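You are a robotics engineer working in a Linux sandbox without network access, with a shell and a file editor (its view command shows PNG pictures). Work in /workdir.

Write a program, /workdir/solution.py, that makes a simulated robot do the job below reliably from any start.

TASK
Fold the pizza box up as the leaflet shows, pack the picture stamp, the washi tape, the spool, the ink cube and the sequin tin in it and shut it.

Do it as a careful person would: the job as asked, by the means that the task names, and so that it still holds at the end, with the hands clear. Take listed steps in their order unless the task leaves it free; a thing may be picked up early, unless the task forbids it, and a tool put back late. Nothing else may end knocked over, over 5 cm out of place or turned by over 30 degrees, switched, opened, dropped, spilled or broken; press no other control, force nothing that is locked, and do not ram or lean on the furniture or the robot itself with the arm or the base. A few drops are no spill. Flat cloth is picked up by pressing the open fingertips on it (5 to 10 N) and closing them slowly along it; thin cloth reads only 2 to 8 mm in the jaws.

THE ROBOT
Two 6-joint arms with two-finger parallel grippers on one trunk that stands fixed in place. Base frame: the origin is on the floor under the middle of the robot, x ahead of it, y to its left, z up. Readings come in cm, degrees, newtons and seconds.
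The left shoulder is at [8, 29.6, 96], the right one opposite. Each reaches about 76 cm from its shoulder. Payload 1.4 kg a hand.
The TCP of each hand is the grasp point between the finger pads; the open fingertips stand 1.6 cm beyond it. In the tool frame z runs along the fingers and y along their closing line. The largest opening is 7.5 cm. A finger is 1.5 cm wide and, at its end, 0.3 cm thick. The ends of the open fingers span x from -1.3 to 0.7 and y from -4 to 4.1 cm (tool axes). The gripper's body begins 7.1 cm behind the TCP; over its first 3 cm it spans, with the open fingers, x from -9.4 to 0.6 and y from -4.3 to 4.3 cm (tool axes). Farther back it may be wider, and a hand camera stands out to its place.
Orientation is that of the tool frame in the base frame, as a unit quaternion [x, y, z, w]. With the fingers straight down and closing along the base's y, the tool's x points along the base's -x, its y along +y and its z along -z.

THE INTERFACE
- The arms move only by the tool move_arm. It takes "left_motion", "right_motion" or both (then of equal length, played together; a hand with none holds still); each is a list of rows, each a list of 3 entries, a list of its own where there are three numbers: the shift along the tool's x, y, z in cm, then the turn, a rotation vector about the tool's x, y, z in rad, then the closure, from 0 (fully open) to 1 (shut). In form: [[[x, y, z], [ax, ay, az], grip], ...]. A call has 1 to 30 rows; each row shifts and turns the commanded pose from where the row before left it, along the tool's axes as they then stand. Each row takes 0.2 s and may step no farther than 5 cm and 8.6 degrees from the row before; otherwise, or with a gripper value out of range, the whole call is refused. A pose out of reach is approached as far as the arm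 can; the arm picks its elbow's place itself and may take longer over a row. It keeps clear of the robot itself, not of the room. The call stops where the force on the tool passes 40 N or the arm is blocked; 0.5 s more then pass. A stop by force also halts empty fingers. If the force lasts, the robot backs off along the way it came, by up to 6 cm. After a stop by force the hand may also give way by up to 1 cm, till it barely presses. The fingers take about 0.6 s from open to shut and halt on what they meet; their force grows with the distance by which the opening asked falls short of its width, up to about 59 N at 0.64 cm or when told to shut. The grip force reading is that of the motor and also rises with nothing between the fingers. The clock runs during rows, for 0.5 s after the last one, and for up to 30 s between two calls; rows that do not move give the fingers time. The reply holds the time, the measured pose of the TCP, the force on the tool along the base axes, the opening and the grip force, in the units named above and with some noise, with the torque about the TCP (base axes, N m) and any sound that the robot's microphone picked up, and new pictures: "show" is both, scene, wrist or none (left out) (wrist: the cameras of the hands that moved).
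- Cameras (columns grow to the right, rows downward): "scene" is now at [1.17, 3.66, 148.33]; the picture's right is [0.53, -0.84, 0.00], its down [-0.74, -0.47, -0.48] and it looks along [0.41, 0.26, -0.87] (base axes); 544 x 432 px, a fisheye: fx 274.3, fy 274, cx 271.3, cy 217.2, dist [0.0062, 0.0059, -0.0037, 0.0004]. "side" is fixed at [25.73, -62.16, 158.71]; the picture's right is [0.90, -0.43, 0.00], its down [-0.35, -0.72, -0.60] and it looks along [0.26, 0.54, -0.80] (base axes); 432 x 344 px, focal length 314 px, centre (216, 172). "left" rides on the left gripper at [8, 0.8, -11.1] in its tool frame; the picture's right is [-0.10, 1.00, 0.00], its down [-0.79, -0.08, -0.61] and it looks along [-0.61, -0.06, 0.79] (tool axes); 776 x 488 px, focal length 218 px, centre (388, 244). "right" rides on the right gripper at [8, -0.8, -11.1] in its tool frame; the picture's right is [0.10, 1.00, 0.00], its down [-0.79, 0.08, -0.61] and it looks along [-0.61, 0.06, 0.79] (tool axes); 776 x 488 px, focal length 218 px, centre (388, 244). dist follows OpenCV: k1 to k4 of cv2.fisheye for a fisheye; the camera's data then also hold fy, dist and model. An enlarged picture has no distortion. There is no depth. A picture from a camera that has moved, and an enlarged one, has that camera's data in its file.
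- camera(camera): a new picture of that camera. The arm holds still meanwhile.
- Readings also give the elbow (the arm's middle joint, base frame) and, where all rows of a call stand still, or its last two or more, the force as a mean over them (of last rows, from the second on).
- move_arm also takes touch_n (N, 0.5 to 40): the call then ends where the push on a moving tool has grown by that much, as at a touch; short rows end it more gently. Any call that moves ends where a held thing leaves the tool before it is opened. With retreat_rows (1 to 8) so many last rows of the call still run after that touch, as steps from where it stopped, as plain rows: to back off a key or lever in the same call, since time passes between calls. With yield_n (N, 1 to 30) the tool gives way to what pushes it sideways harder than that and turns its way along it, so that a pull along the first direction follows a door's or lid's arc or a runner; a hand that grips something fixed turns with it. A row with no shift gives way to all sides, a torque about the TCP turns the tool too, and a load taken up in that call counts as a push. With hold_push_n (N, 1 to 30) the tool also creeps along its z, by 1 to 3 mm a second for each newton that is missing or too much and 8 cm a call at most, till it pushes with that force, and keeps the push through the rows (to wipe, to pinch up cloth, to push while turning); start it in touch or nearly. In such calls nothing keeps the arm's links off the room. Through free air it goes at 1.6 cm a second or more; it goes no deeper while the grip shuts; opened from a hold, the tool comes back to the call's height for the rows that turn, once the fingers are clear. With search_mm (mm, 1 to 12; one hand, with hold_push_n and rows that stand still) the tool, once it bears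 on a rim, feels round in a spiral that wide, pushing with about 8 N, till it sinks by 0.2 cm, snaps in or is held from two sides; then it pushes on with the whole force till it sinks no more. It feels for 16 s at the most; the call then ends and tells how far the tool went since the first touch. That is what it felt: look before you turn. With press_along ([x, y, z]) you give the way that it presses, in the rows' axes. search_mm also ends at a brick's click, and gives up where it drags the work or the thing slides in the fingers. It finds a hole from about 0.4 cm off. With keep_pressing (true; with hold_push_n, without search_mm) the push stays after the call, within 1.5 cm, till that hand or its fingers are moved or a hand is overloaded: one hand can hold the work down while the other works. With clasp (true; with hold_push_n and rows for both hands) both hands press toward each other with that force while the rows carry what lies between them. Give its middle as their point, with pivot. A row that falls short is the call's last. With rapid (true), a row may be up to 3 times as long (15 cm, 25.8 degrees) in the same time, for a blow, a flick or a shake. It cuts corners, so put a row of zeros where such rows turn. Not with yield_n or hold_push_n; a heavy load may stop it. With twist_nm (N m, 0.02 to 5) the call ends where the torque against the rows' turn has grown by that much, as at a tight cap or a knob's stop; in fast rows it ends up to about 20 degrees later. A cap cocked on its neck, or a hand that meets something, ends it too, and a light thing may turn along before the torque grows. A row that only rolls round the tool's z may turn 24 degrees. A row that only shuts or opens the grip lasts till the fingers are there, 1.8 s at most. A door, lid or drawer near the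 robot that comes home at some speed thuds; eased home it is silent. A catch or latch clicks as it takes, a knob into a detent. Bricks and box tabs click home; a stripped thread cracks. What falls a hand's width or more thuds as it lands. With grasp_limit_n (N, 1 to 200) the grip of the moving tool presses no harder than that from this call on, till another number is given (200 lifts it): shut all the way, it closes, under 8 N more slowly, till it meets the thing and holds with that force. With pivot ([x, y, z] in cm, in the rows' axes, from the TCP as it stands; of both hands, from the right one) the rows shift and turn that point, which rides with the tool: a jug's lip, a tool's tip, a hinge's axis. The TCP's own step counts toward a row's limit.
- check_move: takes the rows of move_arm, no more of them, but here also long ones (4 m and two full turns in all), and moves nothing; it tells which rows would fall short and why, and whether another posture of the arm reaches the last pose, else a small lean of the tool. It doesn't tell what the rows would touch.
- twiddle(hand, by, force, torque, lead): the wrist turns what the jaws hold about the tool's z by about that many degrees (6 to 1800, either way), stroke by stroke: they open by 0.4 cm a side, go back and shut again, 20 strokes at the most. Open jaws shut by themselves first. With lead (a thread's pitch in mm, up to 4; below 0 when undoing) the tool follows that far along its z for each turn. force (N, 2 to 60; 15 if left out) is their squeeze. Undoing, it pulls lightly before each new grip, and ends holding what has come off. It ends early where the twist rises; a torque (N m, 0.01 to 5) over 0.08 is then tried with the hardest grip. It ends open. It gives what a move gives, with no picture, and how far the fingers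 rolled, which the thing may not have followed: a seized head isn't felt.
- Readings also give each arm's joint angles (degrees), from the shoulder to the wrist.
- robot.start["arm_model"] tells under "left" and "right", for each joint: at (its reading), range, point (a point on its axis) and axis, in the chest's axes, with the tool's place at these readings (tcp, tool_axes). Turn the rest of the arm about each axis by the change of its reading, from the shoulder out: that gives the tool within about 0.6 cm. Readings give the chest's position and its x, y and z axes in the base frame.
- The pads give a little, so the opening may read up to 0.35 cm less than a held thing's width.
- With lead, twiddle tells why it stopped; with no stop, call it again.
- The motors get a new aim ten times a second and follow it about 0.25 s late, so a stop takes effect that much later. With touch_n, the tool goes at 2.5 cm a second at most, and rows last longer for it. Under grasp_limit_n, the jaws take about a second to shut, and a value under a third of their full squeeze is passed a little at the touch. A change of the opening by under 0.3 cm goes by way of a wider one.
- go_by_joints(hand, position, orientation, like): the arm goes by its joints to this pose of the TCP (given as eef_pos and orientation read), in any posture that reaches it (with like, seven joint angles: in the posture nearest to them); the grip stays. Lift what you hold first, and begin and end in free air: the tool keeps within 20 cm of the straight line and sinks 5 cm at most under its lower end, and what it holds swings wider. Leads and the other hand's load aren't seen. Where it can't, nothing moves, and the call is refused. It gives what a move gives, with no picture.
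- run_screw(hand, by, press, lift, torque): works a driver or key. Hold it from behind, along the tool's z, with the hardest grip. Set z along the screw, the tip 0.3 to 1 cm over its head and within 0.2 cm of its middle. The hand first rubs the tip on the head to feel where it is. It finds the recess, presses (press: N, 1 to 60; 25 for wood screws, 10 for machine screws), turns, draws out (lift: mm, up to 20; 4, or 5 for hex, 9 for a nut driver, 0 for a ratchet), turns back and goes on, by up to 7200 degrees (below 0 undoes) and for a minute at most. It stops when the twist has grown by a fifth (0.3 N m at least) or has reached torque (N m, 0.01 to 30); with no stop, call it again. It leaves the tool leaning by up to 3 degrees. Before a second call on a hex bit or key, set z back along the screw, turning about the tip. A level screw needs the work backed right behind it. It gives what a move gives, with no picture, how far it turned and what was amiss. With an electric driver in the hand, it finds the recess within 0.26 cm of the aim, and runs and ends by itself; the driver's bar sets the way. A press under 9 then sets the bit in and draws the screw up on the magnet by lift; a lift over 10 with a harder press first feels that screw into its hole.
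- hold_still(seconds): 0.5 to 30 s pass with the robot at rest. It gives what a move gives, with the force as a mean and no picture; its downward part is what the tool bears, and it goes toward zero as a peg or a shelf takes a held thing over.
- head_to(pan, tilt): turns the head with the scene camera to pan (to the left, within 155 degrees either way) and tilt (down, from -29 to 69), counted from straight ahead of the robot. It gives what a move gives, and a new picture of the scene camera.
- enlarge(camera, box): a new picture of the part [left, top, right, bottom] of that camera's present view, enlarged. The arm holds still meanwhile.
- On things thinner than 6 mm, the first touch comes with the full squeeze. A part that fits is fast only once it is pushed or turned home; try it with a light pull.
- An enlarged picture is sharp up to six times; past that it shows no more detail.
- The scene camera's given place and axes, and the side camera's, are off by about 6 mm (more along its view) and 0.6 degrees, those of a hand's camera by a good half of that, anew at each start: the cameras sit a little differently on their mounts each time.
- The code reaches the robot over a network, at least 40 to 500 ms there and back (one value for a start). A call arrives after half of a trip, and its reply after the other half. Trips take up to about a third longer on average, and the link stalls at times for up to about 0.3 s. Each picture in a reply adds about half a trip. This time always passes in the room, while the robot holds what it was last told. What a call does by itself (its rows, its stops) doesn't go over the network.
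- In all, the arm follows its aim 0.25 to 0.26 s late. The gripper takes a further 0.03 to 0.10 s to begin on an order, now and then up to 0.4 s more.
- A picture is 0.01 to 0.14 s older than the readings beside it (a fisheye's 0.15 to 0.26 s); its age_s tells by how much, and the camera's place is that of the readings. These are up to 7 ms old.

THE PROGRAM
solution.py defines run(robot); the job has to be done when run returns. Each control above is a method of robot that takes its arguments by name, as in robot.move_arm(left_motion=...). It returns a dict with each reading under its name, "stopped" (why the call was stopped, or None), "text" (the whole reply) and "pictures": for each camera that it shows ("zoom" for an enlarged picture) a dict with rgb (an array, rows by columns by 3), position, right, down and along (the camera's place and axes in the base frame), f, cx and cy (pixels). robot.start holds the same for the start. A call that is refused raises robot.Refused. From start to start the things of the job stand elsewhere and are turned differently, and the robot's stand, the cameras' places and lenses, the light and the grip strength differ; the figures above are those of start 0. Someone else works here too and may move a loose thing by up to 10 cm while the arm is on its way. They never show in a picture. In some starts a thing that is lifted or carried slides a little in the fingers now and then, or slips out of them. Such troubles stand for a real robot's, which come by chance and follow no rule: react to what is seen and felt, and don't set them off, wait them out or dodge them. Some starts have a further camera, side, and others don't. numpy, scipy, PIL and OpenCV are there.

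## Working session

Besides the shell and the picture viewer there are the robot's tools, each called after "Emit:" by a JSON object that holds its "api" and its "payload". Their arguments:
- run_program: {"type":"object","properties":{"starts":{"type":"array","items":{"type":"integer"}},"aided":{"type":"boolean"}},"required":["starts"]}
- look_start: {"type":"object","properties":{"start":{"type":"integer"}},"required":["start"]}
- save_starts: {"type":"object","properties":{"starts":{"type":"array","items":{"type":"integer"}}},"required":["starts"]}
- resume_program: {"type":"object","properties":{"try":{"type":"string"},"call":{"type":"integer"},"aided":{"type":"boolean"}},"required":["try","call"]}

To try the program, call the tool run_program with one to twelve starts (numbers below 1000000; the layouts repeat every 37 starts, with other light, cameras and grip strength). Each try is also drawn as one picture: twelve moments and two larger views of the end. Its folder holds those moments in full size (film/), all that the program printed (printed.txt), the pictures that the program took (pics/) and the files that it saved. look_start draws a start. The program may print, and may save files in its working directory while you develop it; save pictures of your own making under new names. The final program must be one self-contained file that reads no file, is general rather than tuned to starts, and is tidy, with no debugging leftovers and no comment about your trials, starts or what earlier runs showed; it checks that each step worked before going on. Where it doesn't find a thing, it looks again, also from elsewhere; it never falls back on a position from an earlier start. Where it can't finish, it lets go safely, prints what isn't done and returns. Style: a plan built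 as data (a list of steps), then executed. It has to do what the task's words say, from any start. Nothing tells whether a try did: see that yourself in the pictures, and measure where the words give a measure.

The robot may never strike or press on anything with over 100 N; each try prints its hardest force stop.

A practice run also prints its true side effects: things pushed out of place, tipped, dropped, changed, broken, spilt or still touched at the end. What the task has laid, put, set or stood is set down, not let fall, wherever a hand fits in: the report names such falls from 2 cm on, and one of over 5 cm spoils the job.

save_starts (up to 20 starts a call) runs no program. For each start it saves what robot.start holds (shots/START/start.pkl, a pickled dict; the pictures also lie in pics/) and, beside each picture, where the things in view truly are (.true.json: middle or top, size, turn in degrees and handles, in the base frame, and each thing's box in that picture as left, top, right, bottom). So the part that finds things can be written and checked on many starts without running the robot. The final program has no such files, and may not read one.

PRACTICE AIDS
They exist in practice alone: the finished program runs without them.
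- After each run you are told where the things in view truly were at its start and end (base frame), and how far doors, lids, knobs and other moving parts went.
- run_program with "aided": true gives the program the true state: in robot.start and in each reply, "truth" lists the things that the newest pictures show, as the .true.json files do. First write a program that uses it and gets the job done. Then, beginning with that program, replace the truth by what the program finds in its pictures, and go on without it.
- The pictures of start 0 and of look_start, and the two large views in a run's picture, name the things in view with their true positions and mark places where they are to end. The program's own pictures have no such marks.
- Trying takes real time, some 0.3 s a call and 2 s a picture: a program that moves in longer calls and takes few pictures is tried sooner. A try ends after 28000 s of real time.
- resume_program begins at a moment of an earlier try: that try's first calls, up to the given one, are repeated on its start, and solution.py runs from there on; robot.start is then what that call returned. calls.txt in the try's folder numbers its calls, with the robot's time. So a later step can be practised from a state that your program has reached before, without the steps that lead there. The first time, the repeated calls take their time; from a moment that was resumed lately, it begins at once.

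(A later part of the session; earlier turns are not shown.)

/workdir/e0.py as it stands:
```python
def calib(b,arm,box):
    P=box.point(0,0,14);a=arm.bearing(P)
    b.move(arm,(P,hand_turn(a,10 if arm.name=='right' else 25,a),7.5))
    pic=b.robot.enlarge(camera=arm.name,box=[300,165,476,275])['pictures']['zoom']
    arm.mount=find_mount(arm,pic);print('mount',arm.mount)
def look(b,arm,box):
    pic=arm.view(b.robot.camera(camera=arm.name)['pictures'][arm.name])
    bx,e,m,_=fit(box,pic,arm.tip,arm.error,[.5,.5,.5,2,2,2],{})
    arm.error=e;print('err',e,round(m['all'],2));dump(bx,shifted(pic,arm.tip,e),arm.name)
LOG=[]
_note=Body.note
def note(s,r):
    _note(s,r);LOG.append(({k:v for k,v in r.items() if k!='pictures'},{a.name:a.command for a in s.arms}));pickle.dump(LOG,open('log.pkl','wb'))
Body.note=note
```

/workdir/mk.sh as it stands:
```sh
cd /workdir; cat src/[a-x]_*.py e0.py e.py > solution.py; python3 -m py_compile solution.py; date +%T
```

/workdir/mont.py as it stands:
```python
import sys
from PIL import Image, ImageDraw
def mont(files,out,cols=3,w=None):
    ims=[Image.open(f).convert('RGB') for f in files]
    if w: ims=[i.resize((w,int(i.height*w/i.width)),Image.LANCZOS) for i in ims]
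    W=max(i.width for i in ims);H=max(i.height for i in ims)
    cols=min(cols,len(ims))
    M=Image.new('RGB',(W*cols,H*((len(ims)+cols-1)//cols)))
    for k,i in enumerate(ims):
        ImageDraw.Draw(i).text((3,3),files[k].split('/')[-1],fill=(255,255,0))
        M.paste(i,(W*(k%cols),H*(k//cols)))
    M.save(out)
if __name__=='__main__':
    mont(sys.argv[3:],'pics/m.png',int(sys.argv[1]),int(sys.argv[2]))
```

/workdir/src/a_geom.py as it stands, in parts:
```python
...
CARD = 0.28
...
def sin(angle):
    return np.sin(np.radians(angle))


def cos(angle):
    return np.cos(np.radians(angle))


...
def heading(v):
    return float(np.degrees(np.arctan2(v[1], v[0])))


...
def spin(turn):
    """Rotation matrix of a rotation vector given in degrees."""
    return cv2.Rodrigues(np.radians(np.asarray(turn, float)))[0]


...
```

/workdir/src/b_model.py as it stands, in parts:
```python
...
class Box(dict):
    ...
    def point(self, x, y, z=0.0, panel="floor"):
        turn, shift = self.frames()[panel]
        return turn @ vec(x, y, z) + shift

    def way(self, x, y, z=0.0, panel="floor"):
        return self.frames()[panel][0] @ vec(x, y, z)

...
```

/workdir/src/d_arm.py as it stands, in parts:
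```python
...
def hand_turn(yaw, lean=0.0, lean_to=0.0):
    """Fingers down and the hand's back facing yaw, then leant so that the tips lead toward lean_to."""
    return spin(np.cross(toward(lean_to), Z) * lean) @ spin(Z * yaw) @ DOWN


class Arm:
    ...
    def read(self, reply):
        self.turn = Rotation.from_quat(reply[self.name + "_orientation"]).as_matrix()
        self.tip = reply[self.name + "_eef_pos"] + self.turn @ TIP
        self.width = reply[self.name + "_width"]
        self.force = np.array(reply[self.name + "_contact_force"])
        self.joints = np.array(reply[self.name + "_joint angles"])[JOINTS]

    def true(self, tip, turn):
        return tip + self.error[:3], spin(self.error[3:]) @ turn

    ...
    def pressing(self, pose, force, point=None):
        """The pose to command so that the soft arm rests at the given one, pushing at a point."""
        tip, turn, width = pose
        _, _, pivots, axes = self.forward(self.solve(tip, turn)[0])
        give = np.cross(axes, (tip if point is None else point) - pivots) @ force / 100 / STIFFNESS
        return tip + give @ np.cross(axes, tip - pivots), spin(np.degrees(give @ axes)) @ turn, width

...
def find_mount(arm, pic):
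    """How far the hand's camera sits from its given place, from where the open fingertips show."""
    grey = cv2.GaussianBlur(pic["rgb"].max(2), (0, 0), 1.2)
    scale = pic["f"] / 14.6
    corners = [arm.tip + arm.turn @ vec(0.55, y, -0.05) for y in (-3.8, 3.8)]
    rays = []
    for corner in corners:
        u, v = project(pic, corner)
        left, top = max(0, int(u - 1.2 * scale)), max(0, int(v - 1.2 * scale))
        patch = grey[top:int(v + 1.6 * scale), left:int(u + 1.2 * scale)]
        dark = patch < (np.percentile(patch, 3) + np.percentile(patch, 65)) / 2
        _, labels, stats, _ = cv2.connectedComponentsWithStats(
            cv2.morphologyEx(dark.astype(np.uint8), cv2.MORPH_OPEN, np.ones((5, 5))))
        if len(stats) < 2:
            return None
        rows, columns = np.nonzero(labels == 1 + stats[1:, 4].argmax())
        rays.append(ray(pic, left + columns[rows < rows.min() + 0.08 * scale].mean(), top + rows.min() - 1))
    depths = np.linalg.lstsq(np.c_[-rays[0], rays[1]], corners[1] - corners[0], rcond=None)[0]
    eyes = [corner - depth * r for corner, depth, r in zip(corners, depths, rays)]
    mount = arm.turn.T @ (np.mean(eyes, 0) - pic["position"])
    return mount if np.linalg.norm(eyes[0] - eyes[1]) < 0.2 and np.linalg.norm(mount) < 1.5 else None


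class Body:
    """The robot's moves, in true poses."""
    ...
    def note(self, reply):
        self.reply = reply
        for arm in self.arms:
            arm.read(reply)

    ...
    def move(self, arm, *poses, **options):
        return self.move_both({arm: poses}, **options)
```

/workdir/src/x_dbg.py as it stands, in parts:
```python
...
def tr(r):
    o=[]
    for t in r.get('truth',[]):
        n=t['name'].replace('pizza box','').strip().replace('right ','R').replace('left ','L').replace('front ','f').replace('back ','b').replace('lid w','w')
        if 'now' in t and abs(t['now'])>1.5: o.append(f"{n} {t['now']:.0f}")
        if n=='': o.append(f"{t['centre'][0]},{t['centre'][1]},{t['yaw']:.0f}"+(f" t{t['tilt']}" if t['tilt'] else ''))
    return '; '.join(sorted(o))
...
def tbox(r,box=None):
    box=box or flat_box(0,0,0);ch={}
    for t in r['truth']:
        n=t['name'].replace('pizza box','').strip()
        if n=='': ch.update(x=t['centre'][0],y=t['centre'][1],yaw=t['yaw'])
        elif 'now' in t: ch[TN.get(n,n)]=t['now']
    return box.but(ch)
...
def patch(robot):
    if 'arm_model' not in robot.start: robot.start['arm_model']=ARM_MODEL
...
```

Emit:
{"api": "run_program", "payload": {"starts": [8], "aided": true}}

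```text
start 8: the program ran to its end; ended at 93 s after 43 calls; force stops 6, the hardest at 51 N; side effects: none; picture: runs/015_start8/film.png
truly, at the start (base frame, cm): pizza box middle [39.3, -10.4, 74.1], turned 179.0 degrees; picture stamp middle [46.9, 28.5, 75.9], turned -79.0 degrees; pizza box inside top [39.3, -10.6, 74.3], turned 179.0 degrees; washi tape middle [56.1, 29.5, 75.7], turned -85.0 degrees; spool middle [52.2, 21.7, 76.3], turned -85.0 degrees; ink cube middle [42.6, 20.6, 75.8], turned -94.0 degrees; sequin tin middle [37.8, 27.6, 75.9], turned -85.0 degrees; pizza box right side middle [28.6, -10.2, 74.1], turned to -0.0 degrees (shut 90.0, open 0.0); pizza box right front ear middle [28.9, 1.1, 74.1], turned to -0.0 degrees (shut 90.0, open 0.0); pizza box front wall middle [39.6, 0.8, 74.1], turned to -0.0 degrees (shut 90.0, open 0.0); pizza box wall top middle [39.6, 3.7, 74.1], turned to -0.0 degrees (shut 90.0, open 0.0); pizza box right back ear middle [28.4, -21.4, 74.1], turned to 0.0 degrees (shut 90.0, open 0.0); pizza box inner wall middle [39.7, 6.6, 74.1], turned to -0.0 degrees (shut 90.0, open 0.0); pizza box back wall middle [39.1, -21.6, 74.1], turned to -0.0 degrees (shut 90.0, open 0.0); pizza box left side middle [50.0, -10.6, 74.1], turned to -0.0 degrees (shut 90.0, open 0.0); pizza box left front ear middle [50.3, 0.6, 74.1], turned to -0.0 degrees (shut 90.0, open 0.0)
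truly, at the end (base frame, cm): pizza box middle [38.5, -10.8, 74.1], turned 180.0 degrees; picture stamp middle [46.9, 28.5, 75.9], turned -79.0 degrees; pizza box inside top [38.5, -11.0, 74.3], turned 180.0 degrees; washi tape middle [56.1, 29.5, 75.7], turned -85.0 degrees; spool middle [52.2, 21.7, 76.3], turned -85.0 degrees; ink cube middle [42.6, 20.6, 75.8], turned -94.0 degrees; sequin tin middle [37.8, 27.6, 75.9], turned -85.0 degrees; pizza box right side middle [27.7, -10.7, 74.2], turned to 0.1 degrees (shut 90.0, open 0.0); pizza box right back ear middle [27.7, -21.9, 74.2], turned to 0.1 degrees (shut 90.0, open 0.0); pizza box right front ear middle [27.8, 0.5, 74.2], turned to 0.2 degrees (shut 90.0, open 0.0); pizza box back wall middle [38.4, -22.0, 74.2], turned to 0.0 degrees (shut 90.0, open 0.0); pizza box front wall middle [38.5, 0.4, 74.2], turned to 0.2 degrees (shut 90.0, open 0.0); pizza box wall top middle [38.5, 3.3, 74.2], turned to -0.0 degrees (shut 90.0, open 0.0); pizza box inner wall middle [38.5, 6.2, 74.2], turned to -0.0 degrees (shut 90.0, open 0.0); pizza box left side middle [49.2, -10.8, 74.2], turned to 0.1 degrees (shut 90.0, open 0.0); pizza box right lid wing middle [28.7, -33.0, 74.2], turned to 0.0 degrees (shut 90.0, open 0.0)
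truly, parts that move: pizza box right side turns from 90 (shut) to 0 (open) degrees: -0 at the start, -0 to 0.1 on the way, 0.1 at the end; pizza box right front ear turns from 90 (shut) to 0 (open) degrees: -0 at the start, -0 to 0.2 on the way, 0.2 at the end; pizza box front wall turns from 90 (shut) to 0 (open) degrees: -0 at the start, -0 to 0.2 on the way, 0.2 at the end; pizza box wall top turns from 90 (shut) to 0 (open) degrees: -0 at the start, -0 to -0 on the way, -0 at the end; pizza box right back ear turns from 90 (shut) to 0 (open) degrees: 0 at the start, 0 to 0.1 on the way, 0.1 at the end; pizza box inner wall turns from 90 (shut) to 0 (open) degrees: -0 at the start, -0 to -0 on the way, -0 at the end; pizza box back wall turns from 90 (shut) to 0 (open) degrees: -0 at the start, -0 to 0.1 on the way, 0 at the end; pizza box left side turns from 90 (shut) to 0 (open) degrees: -0 at the start, -0 to 0.1 on the way, 0.1 at the end
mount [ 0.07  0.05 -0.08]
err [ 0.29  0.03  0.43 -1.6  -1.68  1.24] 0.92
-9 25 0 [-3.  4. 30.] -9.0 7.5 [ 0.9 -0.4  1.9] [-2.  2. 28.] 6.19 0.1 39.3,-10.4,179 
-9 25 6 [-3.  4. 32.] -9.1 6.7 [ 2.8 -0.2  2.1] [ 5.  2. 31.] 6.14 0.2 39.3,-10.4,179 
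-5 25 0 [-6.  0. 29.] -4.7 6.7 [ 0.4 -0.6  1.8] [-2.  2. 29.] 6.17 0.0 39.1,-10.5,179 
-9 14 0 [-2.  2. 27.] -8.8 7.4 [ 0.5 -0.2  1.3] [ 4.  3. 17.] 6.2 0.1 39.1,-10.5,179 
-6 14 4 [-7.  1. 24.] -5.9 7.2 [1.8 0.1 1.6] [ 0.  1. 21.] 6.14 0.0 39.0,-10.5,179 
-12 25 3 [-5.  3. 36.] -11.8 -7.9 [0. 0. 0.] [ 0.  3. 12.] 7.39 0.0 38.8,-10.6,179 stopped in row 4 (right hand): the force on the tool passed its limit at 40 N (the readings are from after the stop); the commanded pose is now the measured one
err [ 0.34 -0.06  0.54 -1.09 -2.51  0.53] 0.91
-9 25 0 [0. 2. 5.] -8.1 9.0 [-0.  -1.2  1.2] [-0.  4. 30.] 6.13 0.1 38.6,-10.6,179 
-9 25 6 [3. 4. 4.] -7.8 8.4 [-1.7 -1.8  1.4] [-4.  4. 31.] 6.19 0.0 38.6,-10.7,179 
-5 25 0 [3. 0. 6.] -2.9 8.7 [ 0.2 -1.3  1.2] [-1.  2. 30.] 6.2 0.0 38.6,-10.7,179 
-9 14 0 [3. 4. 3.] -7.4 9.3 [-0.4 -1.1  1. ] [-4.  2. 28.] 6.13 0.0 38.5,-10.7,180 
-6 14 4 [ 6.  3. 37.] -3.6 7.9 [-1.2 -1.1  1. ] [-3.  4. 28.] 6.13 0.0 38.5,-10.7,180 
-12 25 3 [0. 1. 7.] -11.2 8.5 [-0.8 -1.5  1.2] [-3.  2. 30.] 6.11 0.1 38.4,-10.7,180
```

```bash
cd /workdir && head -14 runs/015_start8/calls.txt | cut -c1-220; ls runs; for r in 009 010 011 012 013; do echo == $r; tail -n 14 runs/${r}_start8/printed.txt | cut -c1-150; done
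```

```text
1 1.4 s head_to
2 2.8 s move_arm
3 3.0 s enlarge
4 5.7 s move_arm
5 5.8 s camera
6 8.6 s move_arm
7 11.7 s move_arm
8 13.2 s move_arm
9 15.8 s move_arm
10 18.1 s move_arm
11 19.5 s move_arm
12 21.9 s move_arm
13 24.7 s move_arm
14 26.1 s move_arm
003_start9
004_start9
005_start8
006_start8
007_start8
008_start8
009_start8
010_start8
011_start8
012_start8
013_start8
014_start8
015_start8
== 009
15 [-0.8 -0.2  0.8] [-1.0, 2.6, 11.8] 5.95 6.3 box [40.5, -10.7, 74.1] 179.0 t0; right side 21
25 [-0.6 -0.2  0.3] [-5.4, -4.1, 3.6] 1.98 0.0 box [40.3, -10.7, 74.1] 179.0 t0; right side 5
off [-0.   0.1 -0.1] [-0.1, -0.4, -1.4] 7.49 0.1 box [41.1, -11.0, 74.2] 178.0 t0; right side 5
 left 53.0 p [38.47  8.21 79.1 ] err [-6.41 12.54  4.75] [ 6.7  6.2 23.6] F [1.0, 0.5, 2.4] w 0.0
-0.7 [ 0.1 -0.   0.2] [-0.7, -1.2, 3.9] 4.0 0.1 box [41.1, -11.0, 74.2] 178.0 t0; right side 5
(5, 0.1) [-0.1 -0.   0.1] [-1.7, -2.9, 2.9] 4.07 0.1 box [41.1, -11.0, 74.2] 178.0 t0; right side 5
(4, 0.15) [-0.1 -0.1  0.1] [-1.1, -0.6, 0.9] 4.07 0.1 box [41.8, -11.2, 74.1] 177.0 t0; right side 5
(3, 0.2) [-0.1 -0.   0.1] [-1.5, -2.6, 1.3] 4.07 0.0 box [42.6, -11.3, 74.2] 176.0 t0; right side 5
(3, 0.5) [-0.1  0.  -0.1] [-0.1, 0.8, -2.0] 4.07 0.6 box [42.8, -11.3, 74.2] 175.0 t0; right side 5
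(3, 1) [-0.   0.  -0.1] [0.3, 3.2, -3.6] 4.07 0.0 box [42.8, -11.3, 74.2] 175.0 t0; right side 5
(2.5, 2) [0.1 0.  0.1] [0.2, 0.7, -2.1] 4.07 0.0 box [42.8, -11.3, 74.2] 175.0 t0; right side 5
(1, 3) [-0. -0. -0.] [0.2, 0.8, -2.5] 4.07 0.0 box [42.8, -11.3, 74.2] 175.0 t0; right side 5
(-1, 3) [-0.   0.1  0.1] [-1.5, -2.3, 2.2] 4.07 0.1 box [42.8, -11.3, 74.2] 175.0 t0; right side 5
off [-0.2 -0.   0.1] [0.1, -0.4, -2.0] 4.07 0.0 box [42.8, -11.3, 74.2] 175.0 t0; right side 5
== 010
10 [-0.4 -0.1  0.5] [-4.2, -1.9, 7.1] 5.12 0.0 box [43.1, -11.4, 74.1] 175.0 t0; right side 6
20 [-0.3 -0.1  0.5] [5.2, 4.9, 4.5] 2.52 0.0 box [42.7, -11.3, 74.1] 176.0 t0; right side 6
30 [-0.4 -0.1  0.5] [-6.2, -2.9, 2.5] 0.0 40.3 box [42.7, -11.4, 74.1] 176.0 t0; right side 6
40 [-1.2  0.   1.1] [4.3, 3.2, 3.2] 0.0 41.4 box [42.7, -11.4, 74.1] 176.0 t0; right side 6
off [-0.5  0.  -0. ] [3.6, 2.4, -0.3] 7.29 0.0 box [43.0, -11.5, 74.1] 176.0 t0; right side 6
down [-0.5  0.   0.4] [-0.3, 0.4, 13.1] 7.25 0.0 box [43.0, -11.5, 74.1] 176.0 t0; right side 6
shut [-1.2 -0.   0.4] [-1.3, 3.9, 10.0] 5.7 3.2 box [42.9, -11.5, 74.1] 176.0 t0; right side 6
10 [-0.8 -0.2  0.4] [-0.5, 2.6, 8.1] 4.67 4.1 box [43.7, -11.8, 74.1] 176.0 t0; right side 15
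20 [-1.3 -0.1  0.8] [2.7, 3.7, 7.9] 4.66 5.8 box [43.7, -11.8, 74.1] 176.0 t0; right side 21
30 [-0.9 -0.3  0.7] [-7.1, -3.4, 5.6] 3.27 0.1 box [43.5, -11.7, 74.1] 176.0 t0; right side 4
40 [-0.9 -0.1  0.5] [-8.5, -3.7, 3.4] 0.52 0.1 box [43.2, -11.7, 74.1] 177.0 t0; right side 4
off [-0.4  0.1 -0.2] [0.9, -0.3, 2.1] 7.32 0.1 box [44.5, -12.1, 74.1] 176.0 t0; right side 4
box [44.5, -12.1, 74.1] 176.0 t0; right side 4
box [44.5, -12.1, 74.1] 176.0 t0; right side 4
== 011
down [-0.4 -0.2  0.8] [0.2, 0.9, 25.3] 7.48 0.1 box [39.6, -10.5, 74.2] 178.0 t0
sq [-0.5 -0.3  0.8] [1.8, 3.6, 25.4] 6.98 0.1 box [39.6, -10.5, 74.2] 178.0 t0
20 [-0.2 -0.1  0.8] [-2.8, 3.3, 19.4] 6.42 0.1 box [39.7, -10.5, 74.1] 178.0 t0
40 [-0.1 -0.2  1.2] [3.5, 4.2, 18.3] 5.78 0.1 box [39.6, -10.5, 74.1] 179.0 t0
60 [-1.4 -0.5  1.6] [0.9, -0.5, 12.0] 5.34 0.0 box [38.0, -11.2, 74.1] 179.0 t0
rel [-1.5 -0.5  1.2] [6.4, 2.5, 7.2] 6.98 0.0 box [37.9, -11.2, 74.1] 179.0 t0
== 012
shut [0.4 0.1 1.2] [ 3.  3. 13.] 6.22 6.4 36.5,-12.0,178; Rside 9 
15 [-0.2  0.   0.9] [ 1.  5. 12.] 3.49 0.2 36.9,-12.0,177; Rside 9 
off [0.  0.  0.4] [-7. -3.  0.] 7.25 0.1 36.7,-12.1,178; Rside 10 
err [ 0.32  0.08  0.53 -1.69 -1.82  1.63] 0.91
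down [0.4 0.2 1.2] [ 6.  4. 14.] 7.24 0.0 36.7,-12.1,178; Rside 10 
shut [0.3 0.1 1.2] [-0. -0. 15.] 6.61 6.7 36.7,-12.1,178; Rside 10 
15 [-0.3  0.   0.9] [-1.  4. 16.] 4.22 0.8 37.0,-12.1,177; Rside 10 
35 [ 0.2 -0.   0.4] [2. 2. 1.] 2.13 0.1 38.0,-12.2,176; Rside 10 
off [0.1 0.2 0.4] [-7. -3.  0.] 7.33 0.0 37.2,-12.2,177; Rside 10 
err [ 0.29 -0.07  0.49 -1.68 -1.77  0.78] 0.89
down [0.4 0.1 1.2] [ 1.  0. 15.] 7.3 0.0 37.2,-12.3,177; Rside 10 
shut [0.4 0.  1.2] [ 4.  3. 14.] 6.45 9.1 37.2,-12.3,177; Lside 2; Rside 10 
15 [-0.3 -0.1  0.9] [ 1.  5. 10.] 3.62 0.7 37.7,-12.3,177; Rside 10 
off [ 0.1 -0.1  0.3] [-8. -4.  1.] 7.26 0.0 37.4,-12.3,177; Rside 10 
== 013
```

```bash
cd /workdir && cat > e.py <<'EOF'
def run(robot):
    patch(robot);b=Body(robot);arm=b.right
    b.note(robot.head_to(pan=-15,tilt=62))
    box=tbox(b.reply);calib(b,arm,box)
    def pose(a,zi,psi,w,N=0,F=0,g=None):
        d=U*cos(psi)+Z*sin(psi);P=H-U*a+Z*zi
        return arm.pressing((P+d*w/2,hand_turn(box['yaw']-90,psi,heading(U)),w if g is None else g),-Z*N-U*F,P)
    def state(tag):
        t,T=arm.true(arm.tip,arm.turn);d=T[:,1]*np.sign(T[:,1]@U)
        i,o=t-d*arm.width/2,t+d*arm.width/2
        print(tag,'in',np.array([(i-H)@U,i[2]-74]),'out',np.array([(o-H)@U,o[2]-74]),'psi %.1f'%np.degrees(np.arcsin(T[:,2]@U)),arm.force,arm.width,b.reply['right_grasp_force'],tr(b.reply),(b.reply['stopped'] or '')[:20])
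    def zoom(): robot.enlarge(camera='right',box=[310,175,466,265])
    L=5.13
    s=1
    box=tbox(b.reply,box);U=box.way(s,0);H=box.point(s*8.15,0,CARD)
    b.move(arm,pose(10,7,0,7.5),pose(10,1.2,0,7.5));look(b,arm,box)
    for psi,pitch in ((0,0),(8,0),(-8,0),(8,20),(8,-20)):
        T=spin(box.way(1,0)*pitch)@hand_turn(box['yaw']-90,psi,heading(U));P=H-U*6
        h=abs(T[2,1])*3.75
        b.move(arm,(P+Z*(h+1.2),T,7.5))
        for z in (.3,0):
            b.move(arm,*[(P+Z*(h+z),T,7.5)]*3,pace=.3);state(f'{psi} {pitch} {z}')
        b.move(arm,(P+Z*(h+1.2),T,7.5))
    b.move(arm,pose(1.8,2,-4,7.5));look(b,arm,box)
    b.move(arm,pose(1.8,.5,-4,7.5),pose(1.8,.2,-4,7.5,15),pace=.3);state('down');zoom()
    for w in (7.0,6.6,6.2):
        b.move(arm,*[pose(w-5.5,.2,-4,w,15)]*3);state(w);zoom()
    for psi in (-1,2,5,10):
        b.move(arm,*[pose(1,.2,psi,6.2,15)]*3);state(psi);zoom()
EOF
sh mk.sh
```

```text
13:31:56
```

Emit:
{"api": "run_program", "payload": {"starts": [8], "aided": true}}

```text
start 8: the program ran to its end; ended at 46 s after 43 calls; force stops 0; side effects: swap box is still touched; picture: runs/016_start8/film.png
truly, at the start (base frame, cm): pizza box middle [39.3, -10.4, 74.1], turned 179.0 degrees; picture stamp middle [46.9, 28.5, 75.9], turned -79.0 degrees; pizza box inside top [39.3, -10.6, 74.3], turned 179.0 degrees; washi tape middle [56.1, 29.5, 75.7], turned -85.0 degrees; spool middle [52.2, 21.7, 76.3], turned -85.0 degrees; ink cube middle [42.6, 20.6, 75.8], turned -94.0 degrees; sequin tin middle [37.8, 27.6, 75.9], turned -85.0 degrees; pizza box right side middle [28.6, -10.2, 74.1], turned to -0.0 degrees (shut 90.0, open 0.0); pizza box right front ear middle [28.9, 1.1, 74.1], turned to -0.0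 degrees (shut 90.0, open 0.0); pizza box front wall middle [39.6, 0.8, 74.1], turned to -0.0 degrees (shut 90.0, open 0.0); pizza box wall top middle [39.6, 3.7, 74.1], turned to -0.0 degrees (shut 90.0, open 0.0); pizza box right back ear middle [28.4, -21.4, 74.1], turned to 0.0 degrees (shut 90.0, open 0.0); pizza box inner wall middle [39.7, 6.6, 74.1], turned to -0.0 degrees (shut 90.0, open 0.0); pizza box back wall middle [39.1, -21.6, 74.1], turned to -0.0 degrees (shut 90.0, open 0.0); pizza box left side middle [50.0, -10.6, 74.1], turned to -0.0 degrees (shut 90.0, open 0.0); pizza box left front ear middle [50.3, 0.6, 74.1], turned to -0.0 degrees (shut 90.0, open 0.0)
truly, at the end (base frame, cm): pizza box middle [38.9, -10.4, 74.1], turned 179.0 degrees; picture stamp middle [46.9, 28.5, 75.9], turned -79.0 degrees; pizza box inside top [38.9, -10.6, 74.3], turned 179.0 degrees; washi tape middle [56.1, 29.5, 75.7], turned -85.0 degrees; spool middle [52.2, 21.7, 76.3], turned -85.0 degrees; ink cube middle [42.6, 20.6, 75.8], turned -94.0 degrees; sequin tin middle [37.8, 27.6, 75.9], turned -85.0 degrees; pizza box right side middle [28.2, -10.2, 74.1], turned to 0.1 degrees (shut 90.0, open 0.0); pizza box right front ear middle [28.4, 1.0, 74.2], turned to 0.0 degrees (shut 90.0, open 0.0); pizza box right back ear middle [28.0, -21.4, 74.2], turned to 0.1 degrees (shut 90.0, open 0.0); pizza box front wall middle [39.1, 0.8, 74.2], turned to 0.0 degrees (shut 90.0, open 0.0); pizza box back wall middle [38.7, -21.6, 74.1], turned to 0.1 degrees (shut 90.0, open 0.0); pizza box wall top middle [39.1, 3.7, 74.2], turned to -0.0 degrees (shut 90.0, open 0.0); pizza box inner wall middle [39.2, 6.5, 74.2], turned to -0.0 degrees (shut 90.0, open 0.0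); pizza box left side middle [49.6, -10.6, 74.2], turned to 0.0 degrees (shut 90.0, open 0.0); pizza box right lid wing middle [28.8, -32.5, 74.2], turned to 0.1 degrees (shut 90.0, open 0.0)
truly, parts that move: pizza box right side turns from 90 (shut) to 0 (open) degrees: -0 at the start, -0 to 0.1 on the way, 0.1 at the end; pizza box right front ear turns from 90 (shut) to 0 (open) degrees: -0 at the start, -0 to -0 on the way, 0 at the end; pizza box front wall turns from 90 (shut) to 0 (open) degrees: -0 at the start, -0 to -0 on the way, 0 at the end; pizza box wall top turns from 90 (shut) to 0 (open) degrees: -0 at the start, -0 to -0 on the way, -0 at the end; pizza box right back ear turns from 90 (shut) to 0 (open) degrees: 0 at the start, 0 to 0.1 on the way, 0.1 at the end; pizza box inner wall turns from 90 (shut) to 0 (open) degrees: -0 at the start, -0 to -0 on the way, -0 at the end; pizza box back wall turns from 90 (shut) to 0 (open) degrees: -0 at the start, -0 to 0.1 on the way, 0.1 at the end; pizza box left side turns from 90 (shut) to 0 (open) degrees: -0 at the start, -0 to -0 on the way, 0 at the end
mount [ 0.08  0.05 -0.08]
err [ 0.27 -0.14  0.54 -1.38 -2.32  1.05] 1.0
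0 0 0.3 in [-9.81  0.73] out [-2.28  0.7 ] psi -0.2 [-0.5 -0.1  2. ] 7.53 0.0 39.3,-10.4,179 
0 0 0 in [-9.78  0.68] out [-2.26  0.65] psi -0.2 [2.2 2.7 7.2] 7.52 0.0 39.3,-10.4,179 
8 0 0.3 in [-9.73  0.81] out [-2.28  1.87] psi 8.1 [-1.1  0.2  4.2] 7.52 0.2 39.3,-10.4,179 
8 0 0 in [-9.72  0.78] out [-2.31  1.82] psi 8.1 [-3.6 -1.5  7.8] 7.48 0.1 39.3,-10.4,179 
-8 0 0.3 in [-9.65  1.75] out [-2.22  0.74] psi -7.8 [-2.2 -2.1  0.8] 7.5 0.0 39.3,-10.4,179 
-8 0 0 in [-9.63  1.6 ] out [-2.2   0.59] psi -7.8 [3.9 2.7 6.5] 7.49 0.0 39.3,-10.4,179 
8 20 0.3 in [-9.58  1.04] out [-2.17  2.01] psi 7.9 [-2.6 -1.5  6.1] 7.49 0.0 39.3,-10.4,179 
8 20 0 in [-9.58  0.99] out [-2.16  1.93] psi 7.7 [1.  4.7 8. ] 7.49 0.1 39.3,-10.4,179 
8 -20 0.3 in [-9.67  0.98] out [-2.29  1.96] psi 8.0 [-0.1 -0.1 12.7] 7.46 0.0 39.3,-10.5,179 
8 -20 0 in [-9.69  0.93] out [-2.31  1.92] psi 8.0 [-5.2 -2.2 18.5] 7.45 0.1 39.3,-10.5,179 
err [ 0.33 -0.16  0.54 -1.18 -2.39  1.07] 0.93
down in [-1.18  0.48] out [6.25 0.17] psi -2.4 [ 4.8  2.1 27.6] 7.44 0.0 39.3,-10.5,179 
7.0 in [-0.76  0.41] out [6.22 0.18] psi -1.8 [ 1.3  1.2 26.4] 6.98 0.1 39.3,-10.5,179 
6.6 in [-0.33  0.38] out [6.23 0.18] psi -1.8 [ 3.8  2.  27. ] 6.56 0.1 39.2,-10.4,179 
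6.2 in [0.05 0.38] out [6.19 0.19] psi -1.8 [ 3.6  3.  24.7] 6.14 0.0 38.9,-10.4,179 
-1 in [-0.31  0.51] out [5.82 0.54] psi 0.3 [-4.2  4.2 23.8] 6.13 0.0 38.9,-10.4,179 
2 in [-0.32  0.54] out [5.8  0.87] psi 3.0 [-4.8  3.9 24.2] 6.13 0.0 38.9,-10.4,179 
5 in [-0.29  0.59] out [5.78 1.21] psi 5.9 [-3.7  3.2 24.8] 6.1 0.0 38.9,-10.4,179 
10 in [-0.29  0.65] out [5.7  1.77] psi 10.6 [-1.6  3.5 24.9] 6.1 0.1 38.9,-10.4,179
```

```bash
cd /workdir && ls runs/016_start8/pics/*.png | head -20; python3 mont.py 3 480 $(ls runs/016_start8/pics/*zoom*.png | sed -n '2,7p')
```

```text
runs/016_start8/pics/000_left.png
runs/016_start8/pics/000_right.png
runs/016_start8/pics/000_scene.png
runs/016_start8/pics/000_side.png
runs/016_start8/pics/001_scene.png
runs/016_start8/pics/003_zoom.png
runs/016_start8/pics/005_right.png
runs/016_start8/pics/032_right.png
runs/016_start8/pics/035_zoom.png
runs/016_start8/pics/037_zoom.png
runs/016_start8/pics/039_zoom.png
runs/016_start8/pics/041_zoom.png
runs/016_start8/pics/044_zoom.png
runs/016_start8/pics/046_zoom.png
runs/016_start8/pics/048_zoom.png
runs/016_start8/pics/050_zoom.png
```

View /workdir/pics/m.png

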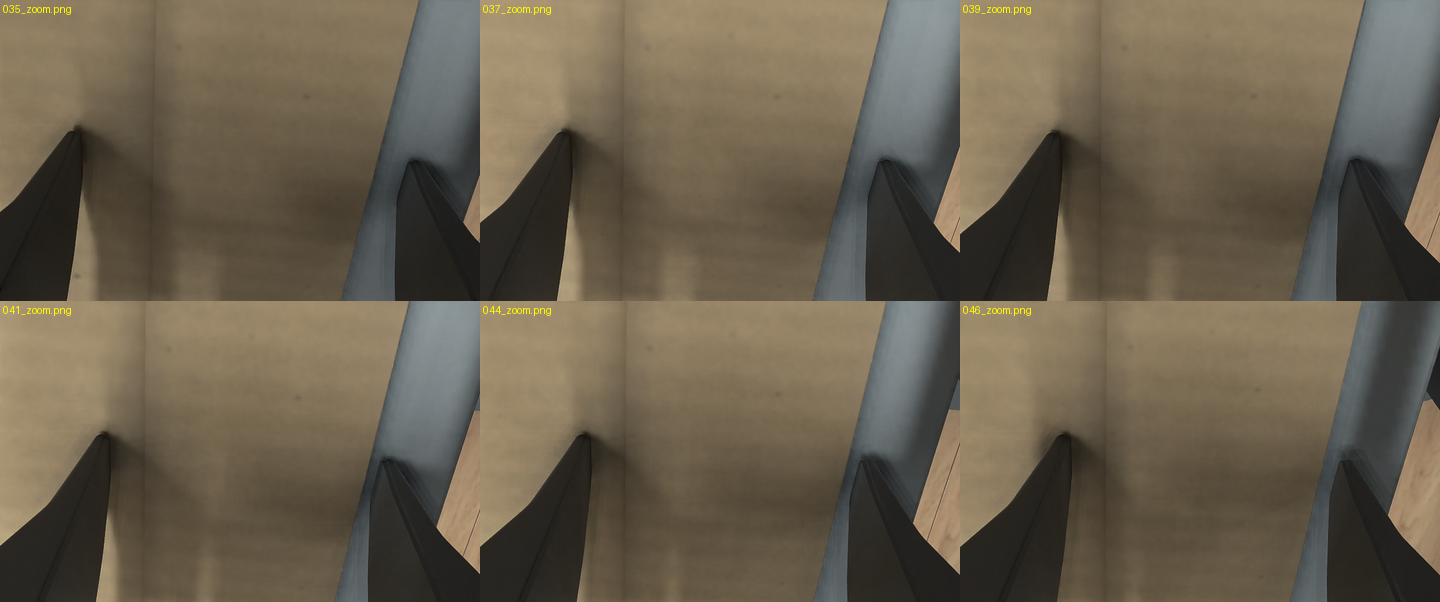

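```bash
cd /workdir && sed -i 's/for y in (-3.8, 3.8)\]/for y in (-3.92, 3.92)]/' src/d_arm.py && cat > e.py <<'EOF'
def run(robot):
    patch(robot);b=Body(robot);arm=b.right
    b.note(robot.head_to(pan=-15,tilt=62))
    box=tbox(b.reply);calib(b,arm,box)
    def pose(a,zi,psi,w,N=0,F=0,g=None):
        d=U*cos(psi)+Z*sin(psi);P=H-U*a+Z*zi
        return arm.pressing((P+d*w/2,hand_turn(box['yaw']-90,psi,heading(U)),w if g is None else g),-Z*N-U*F,P)
    def opose(x,z,psi,w=7.5):
        d=U*cos(psi)+Z*sin(psi);P=H+U*x+Z*(z-CARD)
        return (P-d*w/2,hand_turn(box['yaw']-90,psi,heading(U)),w)
    def state(tag):
        t,T=arm.true(arm.tip,arm.turn);d=T[:,1]*np.sign(T[:,1]@U)
        i,o=t-d*arm.width/2,t+d*arm.width/2
        print(tag,np.array([(i-H)@U,i[2]-74,(o-H)@U,o[2]-74]),'%.1f'%np.degrees(np.arcsin(T[:,2]@U)),arm.force.round(0),arm.width,b.reply['right_grasp_force'],tr(b.reply),(b.reply['stopped'] or '')[:20])
        return (o-H)@U
    def zoom(): robot.enlarge(camera='right',box=[310,175,466,265])
    L=5.13
    for s,name in ((-1,'left side'),(1,'right side')):
        first=True
        for mode,N in (('P',18),('F',18),('P',10),('F',25)):
            box=tbox(b.reply,box);U=box.way(s,0);H=box.point(s*8.15,0,CARD)
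            if first:
                b.move(arm,pose(1.8,7,-2.5,7.5),pose(1.8,2,-2.5,7.5));look(b,arm,box);first=False
            b.move(arm,opose(L+.7,1,-8),opose(L+.7,-.1,-8),opose(L-1.2,-.05,-8),pace=.5,grasp_limit_n=200);x=state(f'{mode}{N} butt')
            a=7.5-x
            b.move(arm,pose(a,0,-4,7.5,N),swing=1.5)
            if mode=='P': b.move(arm,pose(a-.3,0,-3,7.1,N),pose(a-.8,0,8,6.5,N),swing=2)
            else:
                b.move(arm,*[pose(a,0,-4,7.5,N,0,6)]*3,grasp_limit_n=12);state('sq')
                b.move(arm,pose(a,0,8,7.4,N,0,6),swing=2)
            state('roll')
            b.move(arm,pose(a,0,0,7.5,N),pose(a,2,0,7.5),pose(a,2,0,7.5))
EOF
sh mk.sh
```

```text
13:33:39
```

Emit:
{"api": "run_program", "payload": {"starts": [8], "aided": true}}

```text
start 8: the program ran to its end; ended at 90 s after 43 calls; force stops 0; side effects: none; picture: runs/017_start8/film.png
truly, at the start (base frame, cm): pizza box middle [39.3, -10.4, 74.1], turned 179.0 degrees; picture stamp middle [46.9, 28.5, 75.9], turned -79.0 degrees; pizza box inside top [39.3, -10.6, 74.3], turned 179.0 degrees; washi tape middle [56.1, 29.5, 75.7], turned -85.0 degrees; spool middle [52.2, 21.7, 76.3], turned -85.0 degrees; ink cube middle [42.6, 20.6, 75.8], turned -94.0 degrees; sequin tin middle [37.8, 27.6, 75.9], turned -85.0 degrees; pizza box right side middle [28.6, -10.2, 74.1], turned to -0.0 degrees (shut 90.0, open 0.0); pizza box right front ear middle [28.9, 1.1, 74.1], turned to -0.0 degrees (shut 90.0, open 0.0); pizza box front wall middle [39.6, 0.8, 74.1], turned to -0.0 degrees (shut 90.0, open 0.0); pizza box wall top middle [39.6, 3.7, 74.1], turned to -0.0 degrees (shut 90.0, open 0.0); pizza box right back ear middle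 [28.4, -21.4, 74.1], turned to 0.0 degrees (shut 90.0, open 0.0); pizza box inner wall middle [39.7, 6.6, 74.1], turned to -0.0 degrees (shut 90.0, open 0.0); pizza box back wall middle [39.1, -21.6, 74.1], turned to -0.0 degrees (shut 90.0, open 0.0); pizza box left side middle [50.0, -10.6, 74.1], turned to -0.0 degrees (shut 90.0, open 0.0); pizza box left front ear middle [50.3, 0.6, 74.1], turned to -0.0 degrees (shut 90.0, open 0.0)
truly, at the end (base frame, cm): pizza box middle [41.3, -10.9, 74.1], turned 176.0 degrees; picture stamp middle [46.9, 28.5, 75.9], turned -79.0 degrees; pizza box inside top [41.2, -11.0, 74.3], turned 176.0 degrees; washi tape middle [56.1, 29.5, 75.7], turned -85.0 degrees; spool middle [52.2, 21.7, 76.3], turned -85.0 degrees; ink cube middle [42.6, 20.6, 75.8], turned -94.0 degrees; sequin tin middle [37.8, 27.6, 75.9], turned -85.0 degrees; pizza box right side middle [30.6, -10.2, 74.2], turned to 0.1 degrees (shut 90.0, open 0.0); pizza box right back ear middle [29.9, -21.3, 74.2], turned to 0.2 degrees (shut 90.0, open 0.0); pizza box right front ear middle [31.3, 1.1, 74.2], turned to 0.3 degrees (shut 90.0, open 0.0); pizza box back wall middle [40.5, -22.1, 74.2], turned to 0.1 degrees (shut 90.0, open 0.0); pizza box front wall middle [42.0, 0.4, 74.2], turned to 0.1 degrees (shut 90.0, open 0.0); pizza box wall top middle [42.1, 3.2, 74.2], turned to -0.0 degrees (shut 90.0, open 0.0); pizza box inner wall middle [42.3, 6.1, 74.2], turned to -0.0 degrees (shut 90.0, open 0.0); pizza box left side middle [51.9, -11.5, 74.2], turned to 1.9 degrees (shut 90.0, open 0.0); pizza box right lid wing middle [30.2, -32.5, 74.2], turned to 0.0 degrees (shut 90.0, open 0.0)
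truly, parts that move: pizza box right side turns from 90 (shut) to 0 (open) degrees: -0 at the start, -0 to 14.7 on the way, 0.1 at the end; pizza box right front ear turns from 90 (shut) to 0 (open) degrees: -0 at the start, -0 to 0.3 on the way, 0.3 at the end; pizza box front wall turns from 90 (shut) to 0 (open) degrees: -0 at the start, -0 to 0.3 on the way, 0.1 at the end; pizza box wall top turns from 90 (shut) to 0 (open) degrees: -0 at the start, -0 to -0 on the way, -0 at the end; pizza box right back ear turns from 90 (shut) to 0 (open) degrees: 0 at the start, 0 to 0.2 on the way, 0.2 at the end; pizza box inner wall turns from 90 (shut) to 0 (open) degrees: -0 at the start, -0 to -0 on the way, -0 at the end; pizza box back wall turns from 90 (shut) to 0 (open) degrees: -0 at the start, -0 to 0.2 on the way, 0.1 at the end; pizza box left side turns from 90 (shut) to 0 (open) degrees: -0 at the start, -0 to 17 on the way, 1.9 at the end
mount [ 0.32  0.02 -0.48]
err [ 0.26  0.26  0.05 -1.59 -1.73  1.23] 0.92
P18 butt [-2.35  0.73  5.15  0.03] -5.3 [8. 4. 0.] 7.53 0.1 39.3,-10.4,179 
roll [-1.54 -0.12  4.9   0.73] 7.6 [ 3.  4. 18.] 6.5 0.1 39.4,-10.4,179 
F18 butt [-2.54  0.82  4.91  0.06] -5.8 [9. 5. 0.] 7.49 0.9 39.3,-10.4,179 
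sq [-1.69 -0.05  5.07 -0.37] -2.7 [ 2.  3. 19.] 6.77 10.1 39.3,-10.4,179 
roll [-1.72 -0.11  4.78  0.96] 9.4 [ 4.  2. 17.] 6.58 11.1 39.3,-10.4,179; Lside 17 
P10 butt [-2.57  0.82  4.88  0.06] -5.8 [8. 3. 1.] 7.49 0.9 39.2,-10.4,179 
roll [-1.93 -0.    4.51  0.87] 7.7 [-2. -2. 11.] 6.5 0.0 39.1,-10.4,179 
F25 butt [-2.35  0.73  5.1   0.03] -5.3 [10.  5.  1.] 7.48 0.5 39.0,-10.4,179 
sq [-1.7  -0.18  5.16 -0.52] -2.9 [-1.  2. 26.] 6.87 9.1 39.2,-10.4,179 
roll [-1.86 -0.29  4.79  0.69] 8.4 [ 2.  1. 24.] 6.73 12.8 39.2,-10.4,179; Lside 17 
err [ 0.37  0.1   0.14 -1.15 -2.43  0.88] 0.99
P18 butt [-3.02  0.93  4.41 -0.04] -7.4 [-2. -1.  4.] 7.49 0.1 39.7,-10.5,178; Lside 2 
roll [-2.32  0.13  4.05  0.95] 7.4 [ 0.  3. 23.] 6.42 0.0 39.6,-10.5,178; Lside 2 
F18 butt [-2.99  1.    4.43  0.03] -7.4 [-5. -2.  2.] 7.49 0.1 40.1,-10.6,178; Lside 2 
sq [-1.49 -0.    4.68 -0.2 ] -1.8 [ 2.  2. 22.] 6.18 10.0 40.2,-10.6,178; Lside 2 
roll [-1.71  0.26  4.33  1.22] 9.1 [-3.  2. 21.] 6.11 6.4 40.2,-10.6,178; Lside 2; Rside 14 
P10 butt [-2.89  0.88  4.53 -0.03] -7.0 [-3. -1.  2.] 7.48 0.1 40.6,-10.7,177; Lside 2 
roll [-2.08  0.33  4.36  1.22] 7.9 [-2. -1. 11.] 6.5 0.1 40.5,-10.7,177; Lside 2 
F25 butt [-3.18  1.03  4.24  0.06] -7.5 [-2. -1.  1.] 7.49 0.2 41.3,-10.8,176; Lside 2 
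sq [-1.77 -0.17  4.74 -0.33] -1.4 [ 0. -0. 27.] 6.52 7.5 41.3,-10.8,176; Lside 2 
roll [-1.93  0.12  4.41  1.19] 9.5 [-3.  3. 25.] 6.43 11.3 41.3,-10.8,176; Lside 2; Rside 15
```

```bash
cd /workdir && python3 - <<'EOF'
s=open('e.py').read()
i=s.index("    for s,name in")
s=s[:i]+'''    for s,name in ((-1,'left side'),(1,'right side')):
        N=20
        box=tbox(b.reply,box);U=box.way(s,0);H=box.point(s*8.15,0,CARD)
        b.move(arm,pose(1.8,8,-2.5,7.5),pose(1.8,2,-2.5,7.5));look(b,arm,box)
        b.move(arm,opose(L+.7,1,-8),opose(L+.7,-.1,-8),opose(L-1.2,-.05,-8),pace=.5);x=state(f'butt')
        a=7.3-x
        b.move(arm,pose(a,0,-4,7.5,N),swing=2)
        b.move(arm,*[pose(a,0,-4,7.5,N,0,5)]*4,grasp_limit_n=12);state('sq')
        a-=(7.5-arm.width)/2
        b.move(arm,pose(a,0,24,arm.width-.3,N,0,5),swing=3);state('roll')
        b.move(arm,*[pose(a,0.5,24,7.5)]*2,pose(a,0.8,0,7.5));state('rel')
        for k in range(5):
            box=tbox(b.reply,box);U=box.way(s,0);H=box.point(s*8.15,0,CARD);p=box[name]
            if p<5:break
            a=min(3.5,6.7-L*cos(p))
            psi=24
            q=min(1,(L*sin(p)+a*sin(psi))/L);p1=psi+np.degrees(np.arcsin(q))
            if q==1:p1=max(p1,p+35)
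            w=L*cos(p1-psi)+a*cos(psi)
            g=w-.8 if q<.9 else w
            b.move(arm,pose(a,.8,0,7.5),pose(a,0,0,7.5),pose(a,0,0,7.5,N),pace=.6)
            w0=a+L*cos(p)
            b.move(arm,*[pose(a,0,0,w0,N,0,g)]*4,grasp_limit_n=10);state('sq')
            b.move(arm,pose(a,0,psi,w,N,0,g),swing=3);state(f'roll {p1:.0f}')
            b.move(arm,*[pose(a,0.5,psi,7.5)]*2,pose(a,0.8,0,7.5));state('rel')
            if tbox(b.reply,box)[name]>92:break
        print(tr(robot.hold_still(seconds=10)))
        b.move(arm,pose(a,8,0,7.5))
    print(tr(robot.hold_still(seconds=20)))
'''
open('e.py','w').write(s)
EOF
sh mk.sh
```

```text
13:36:02
```

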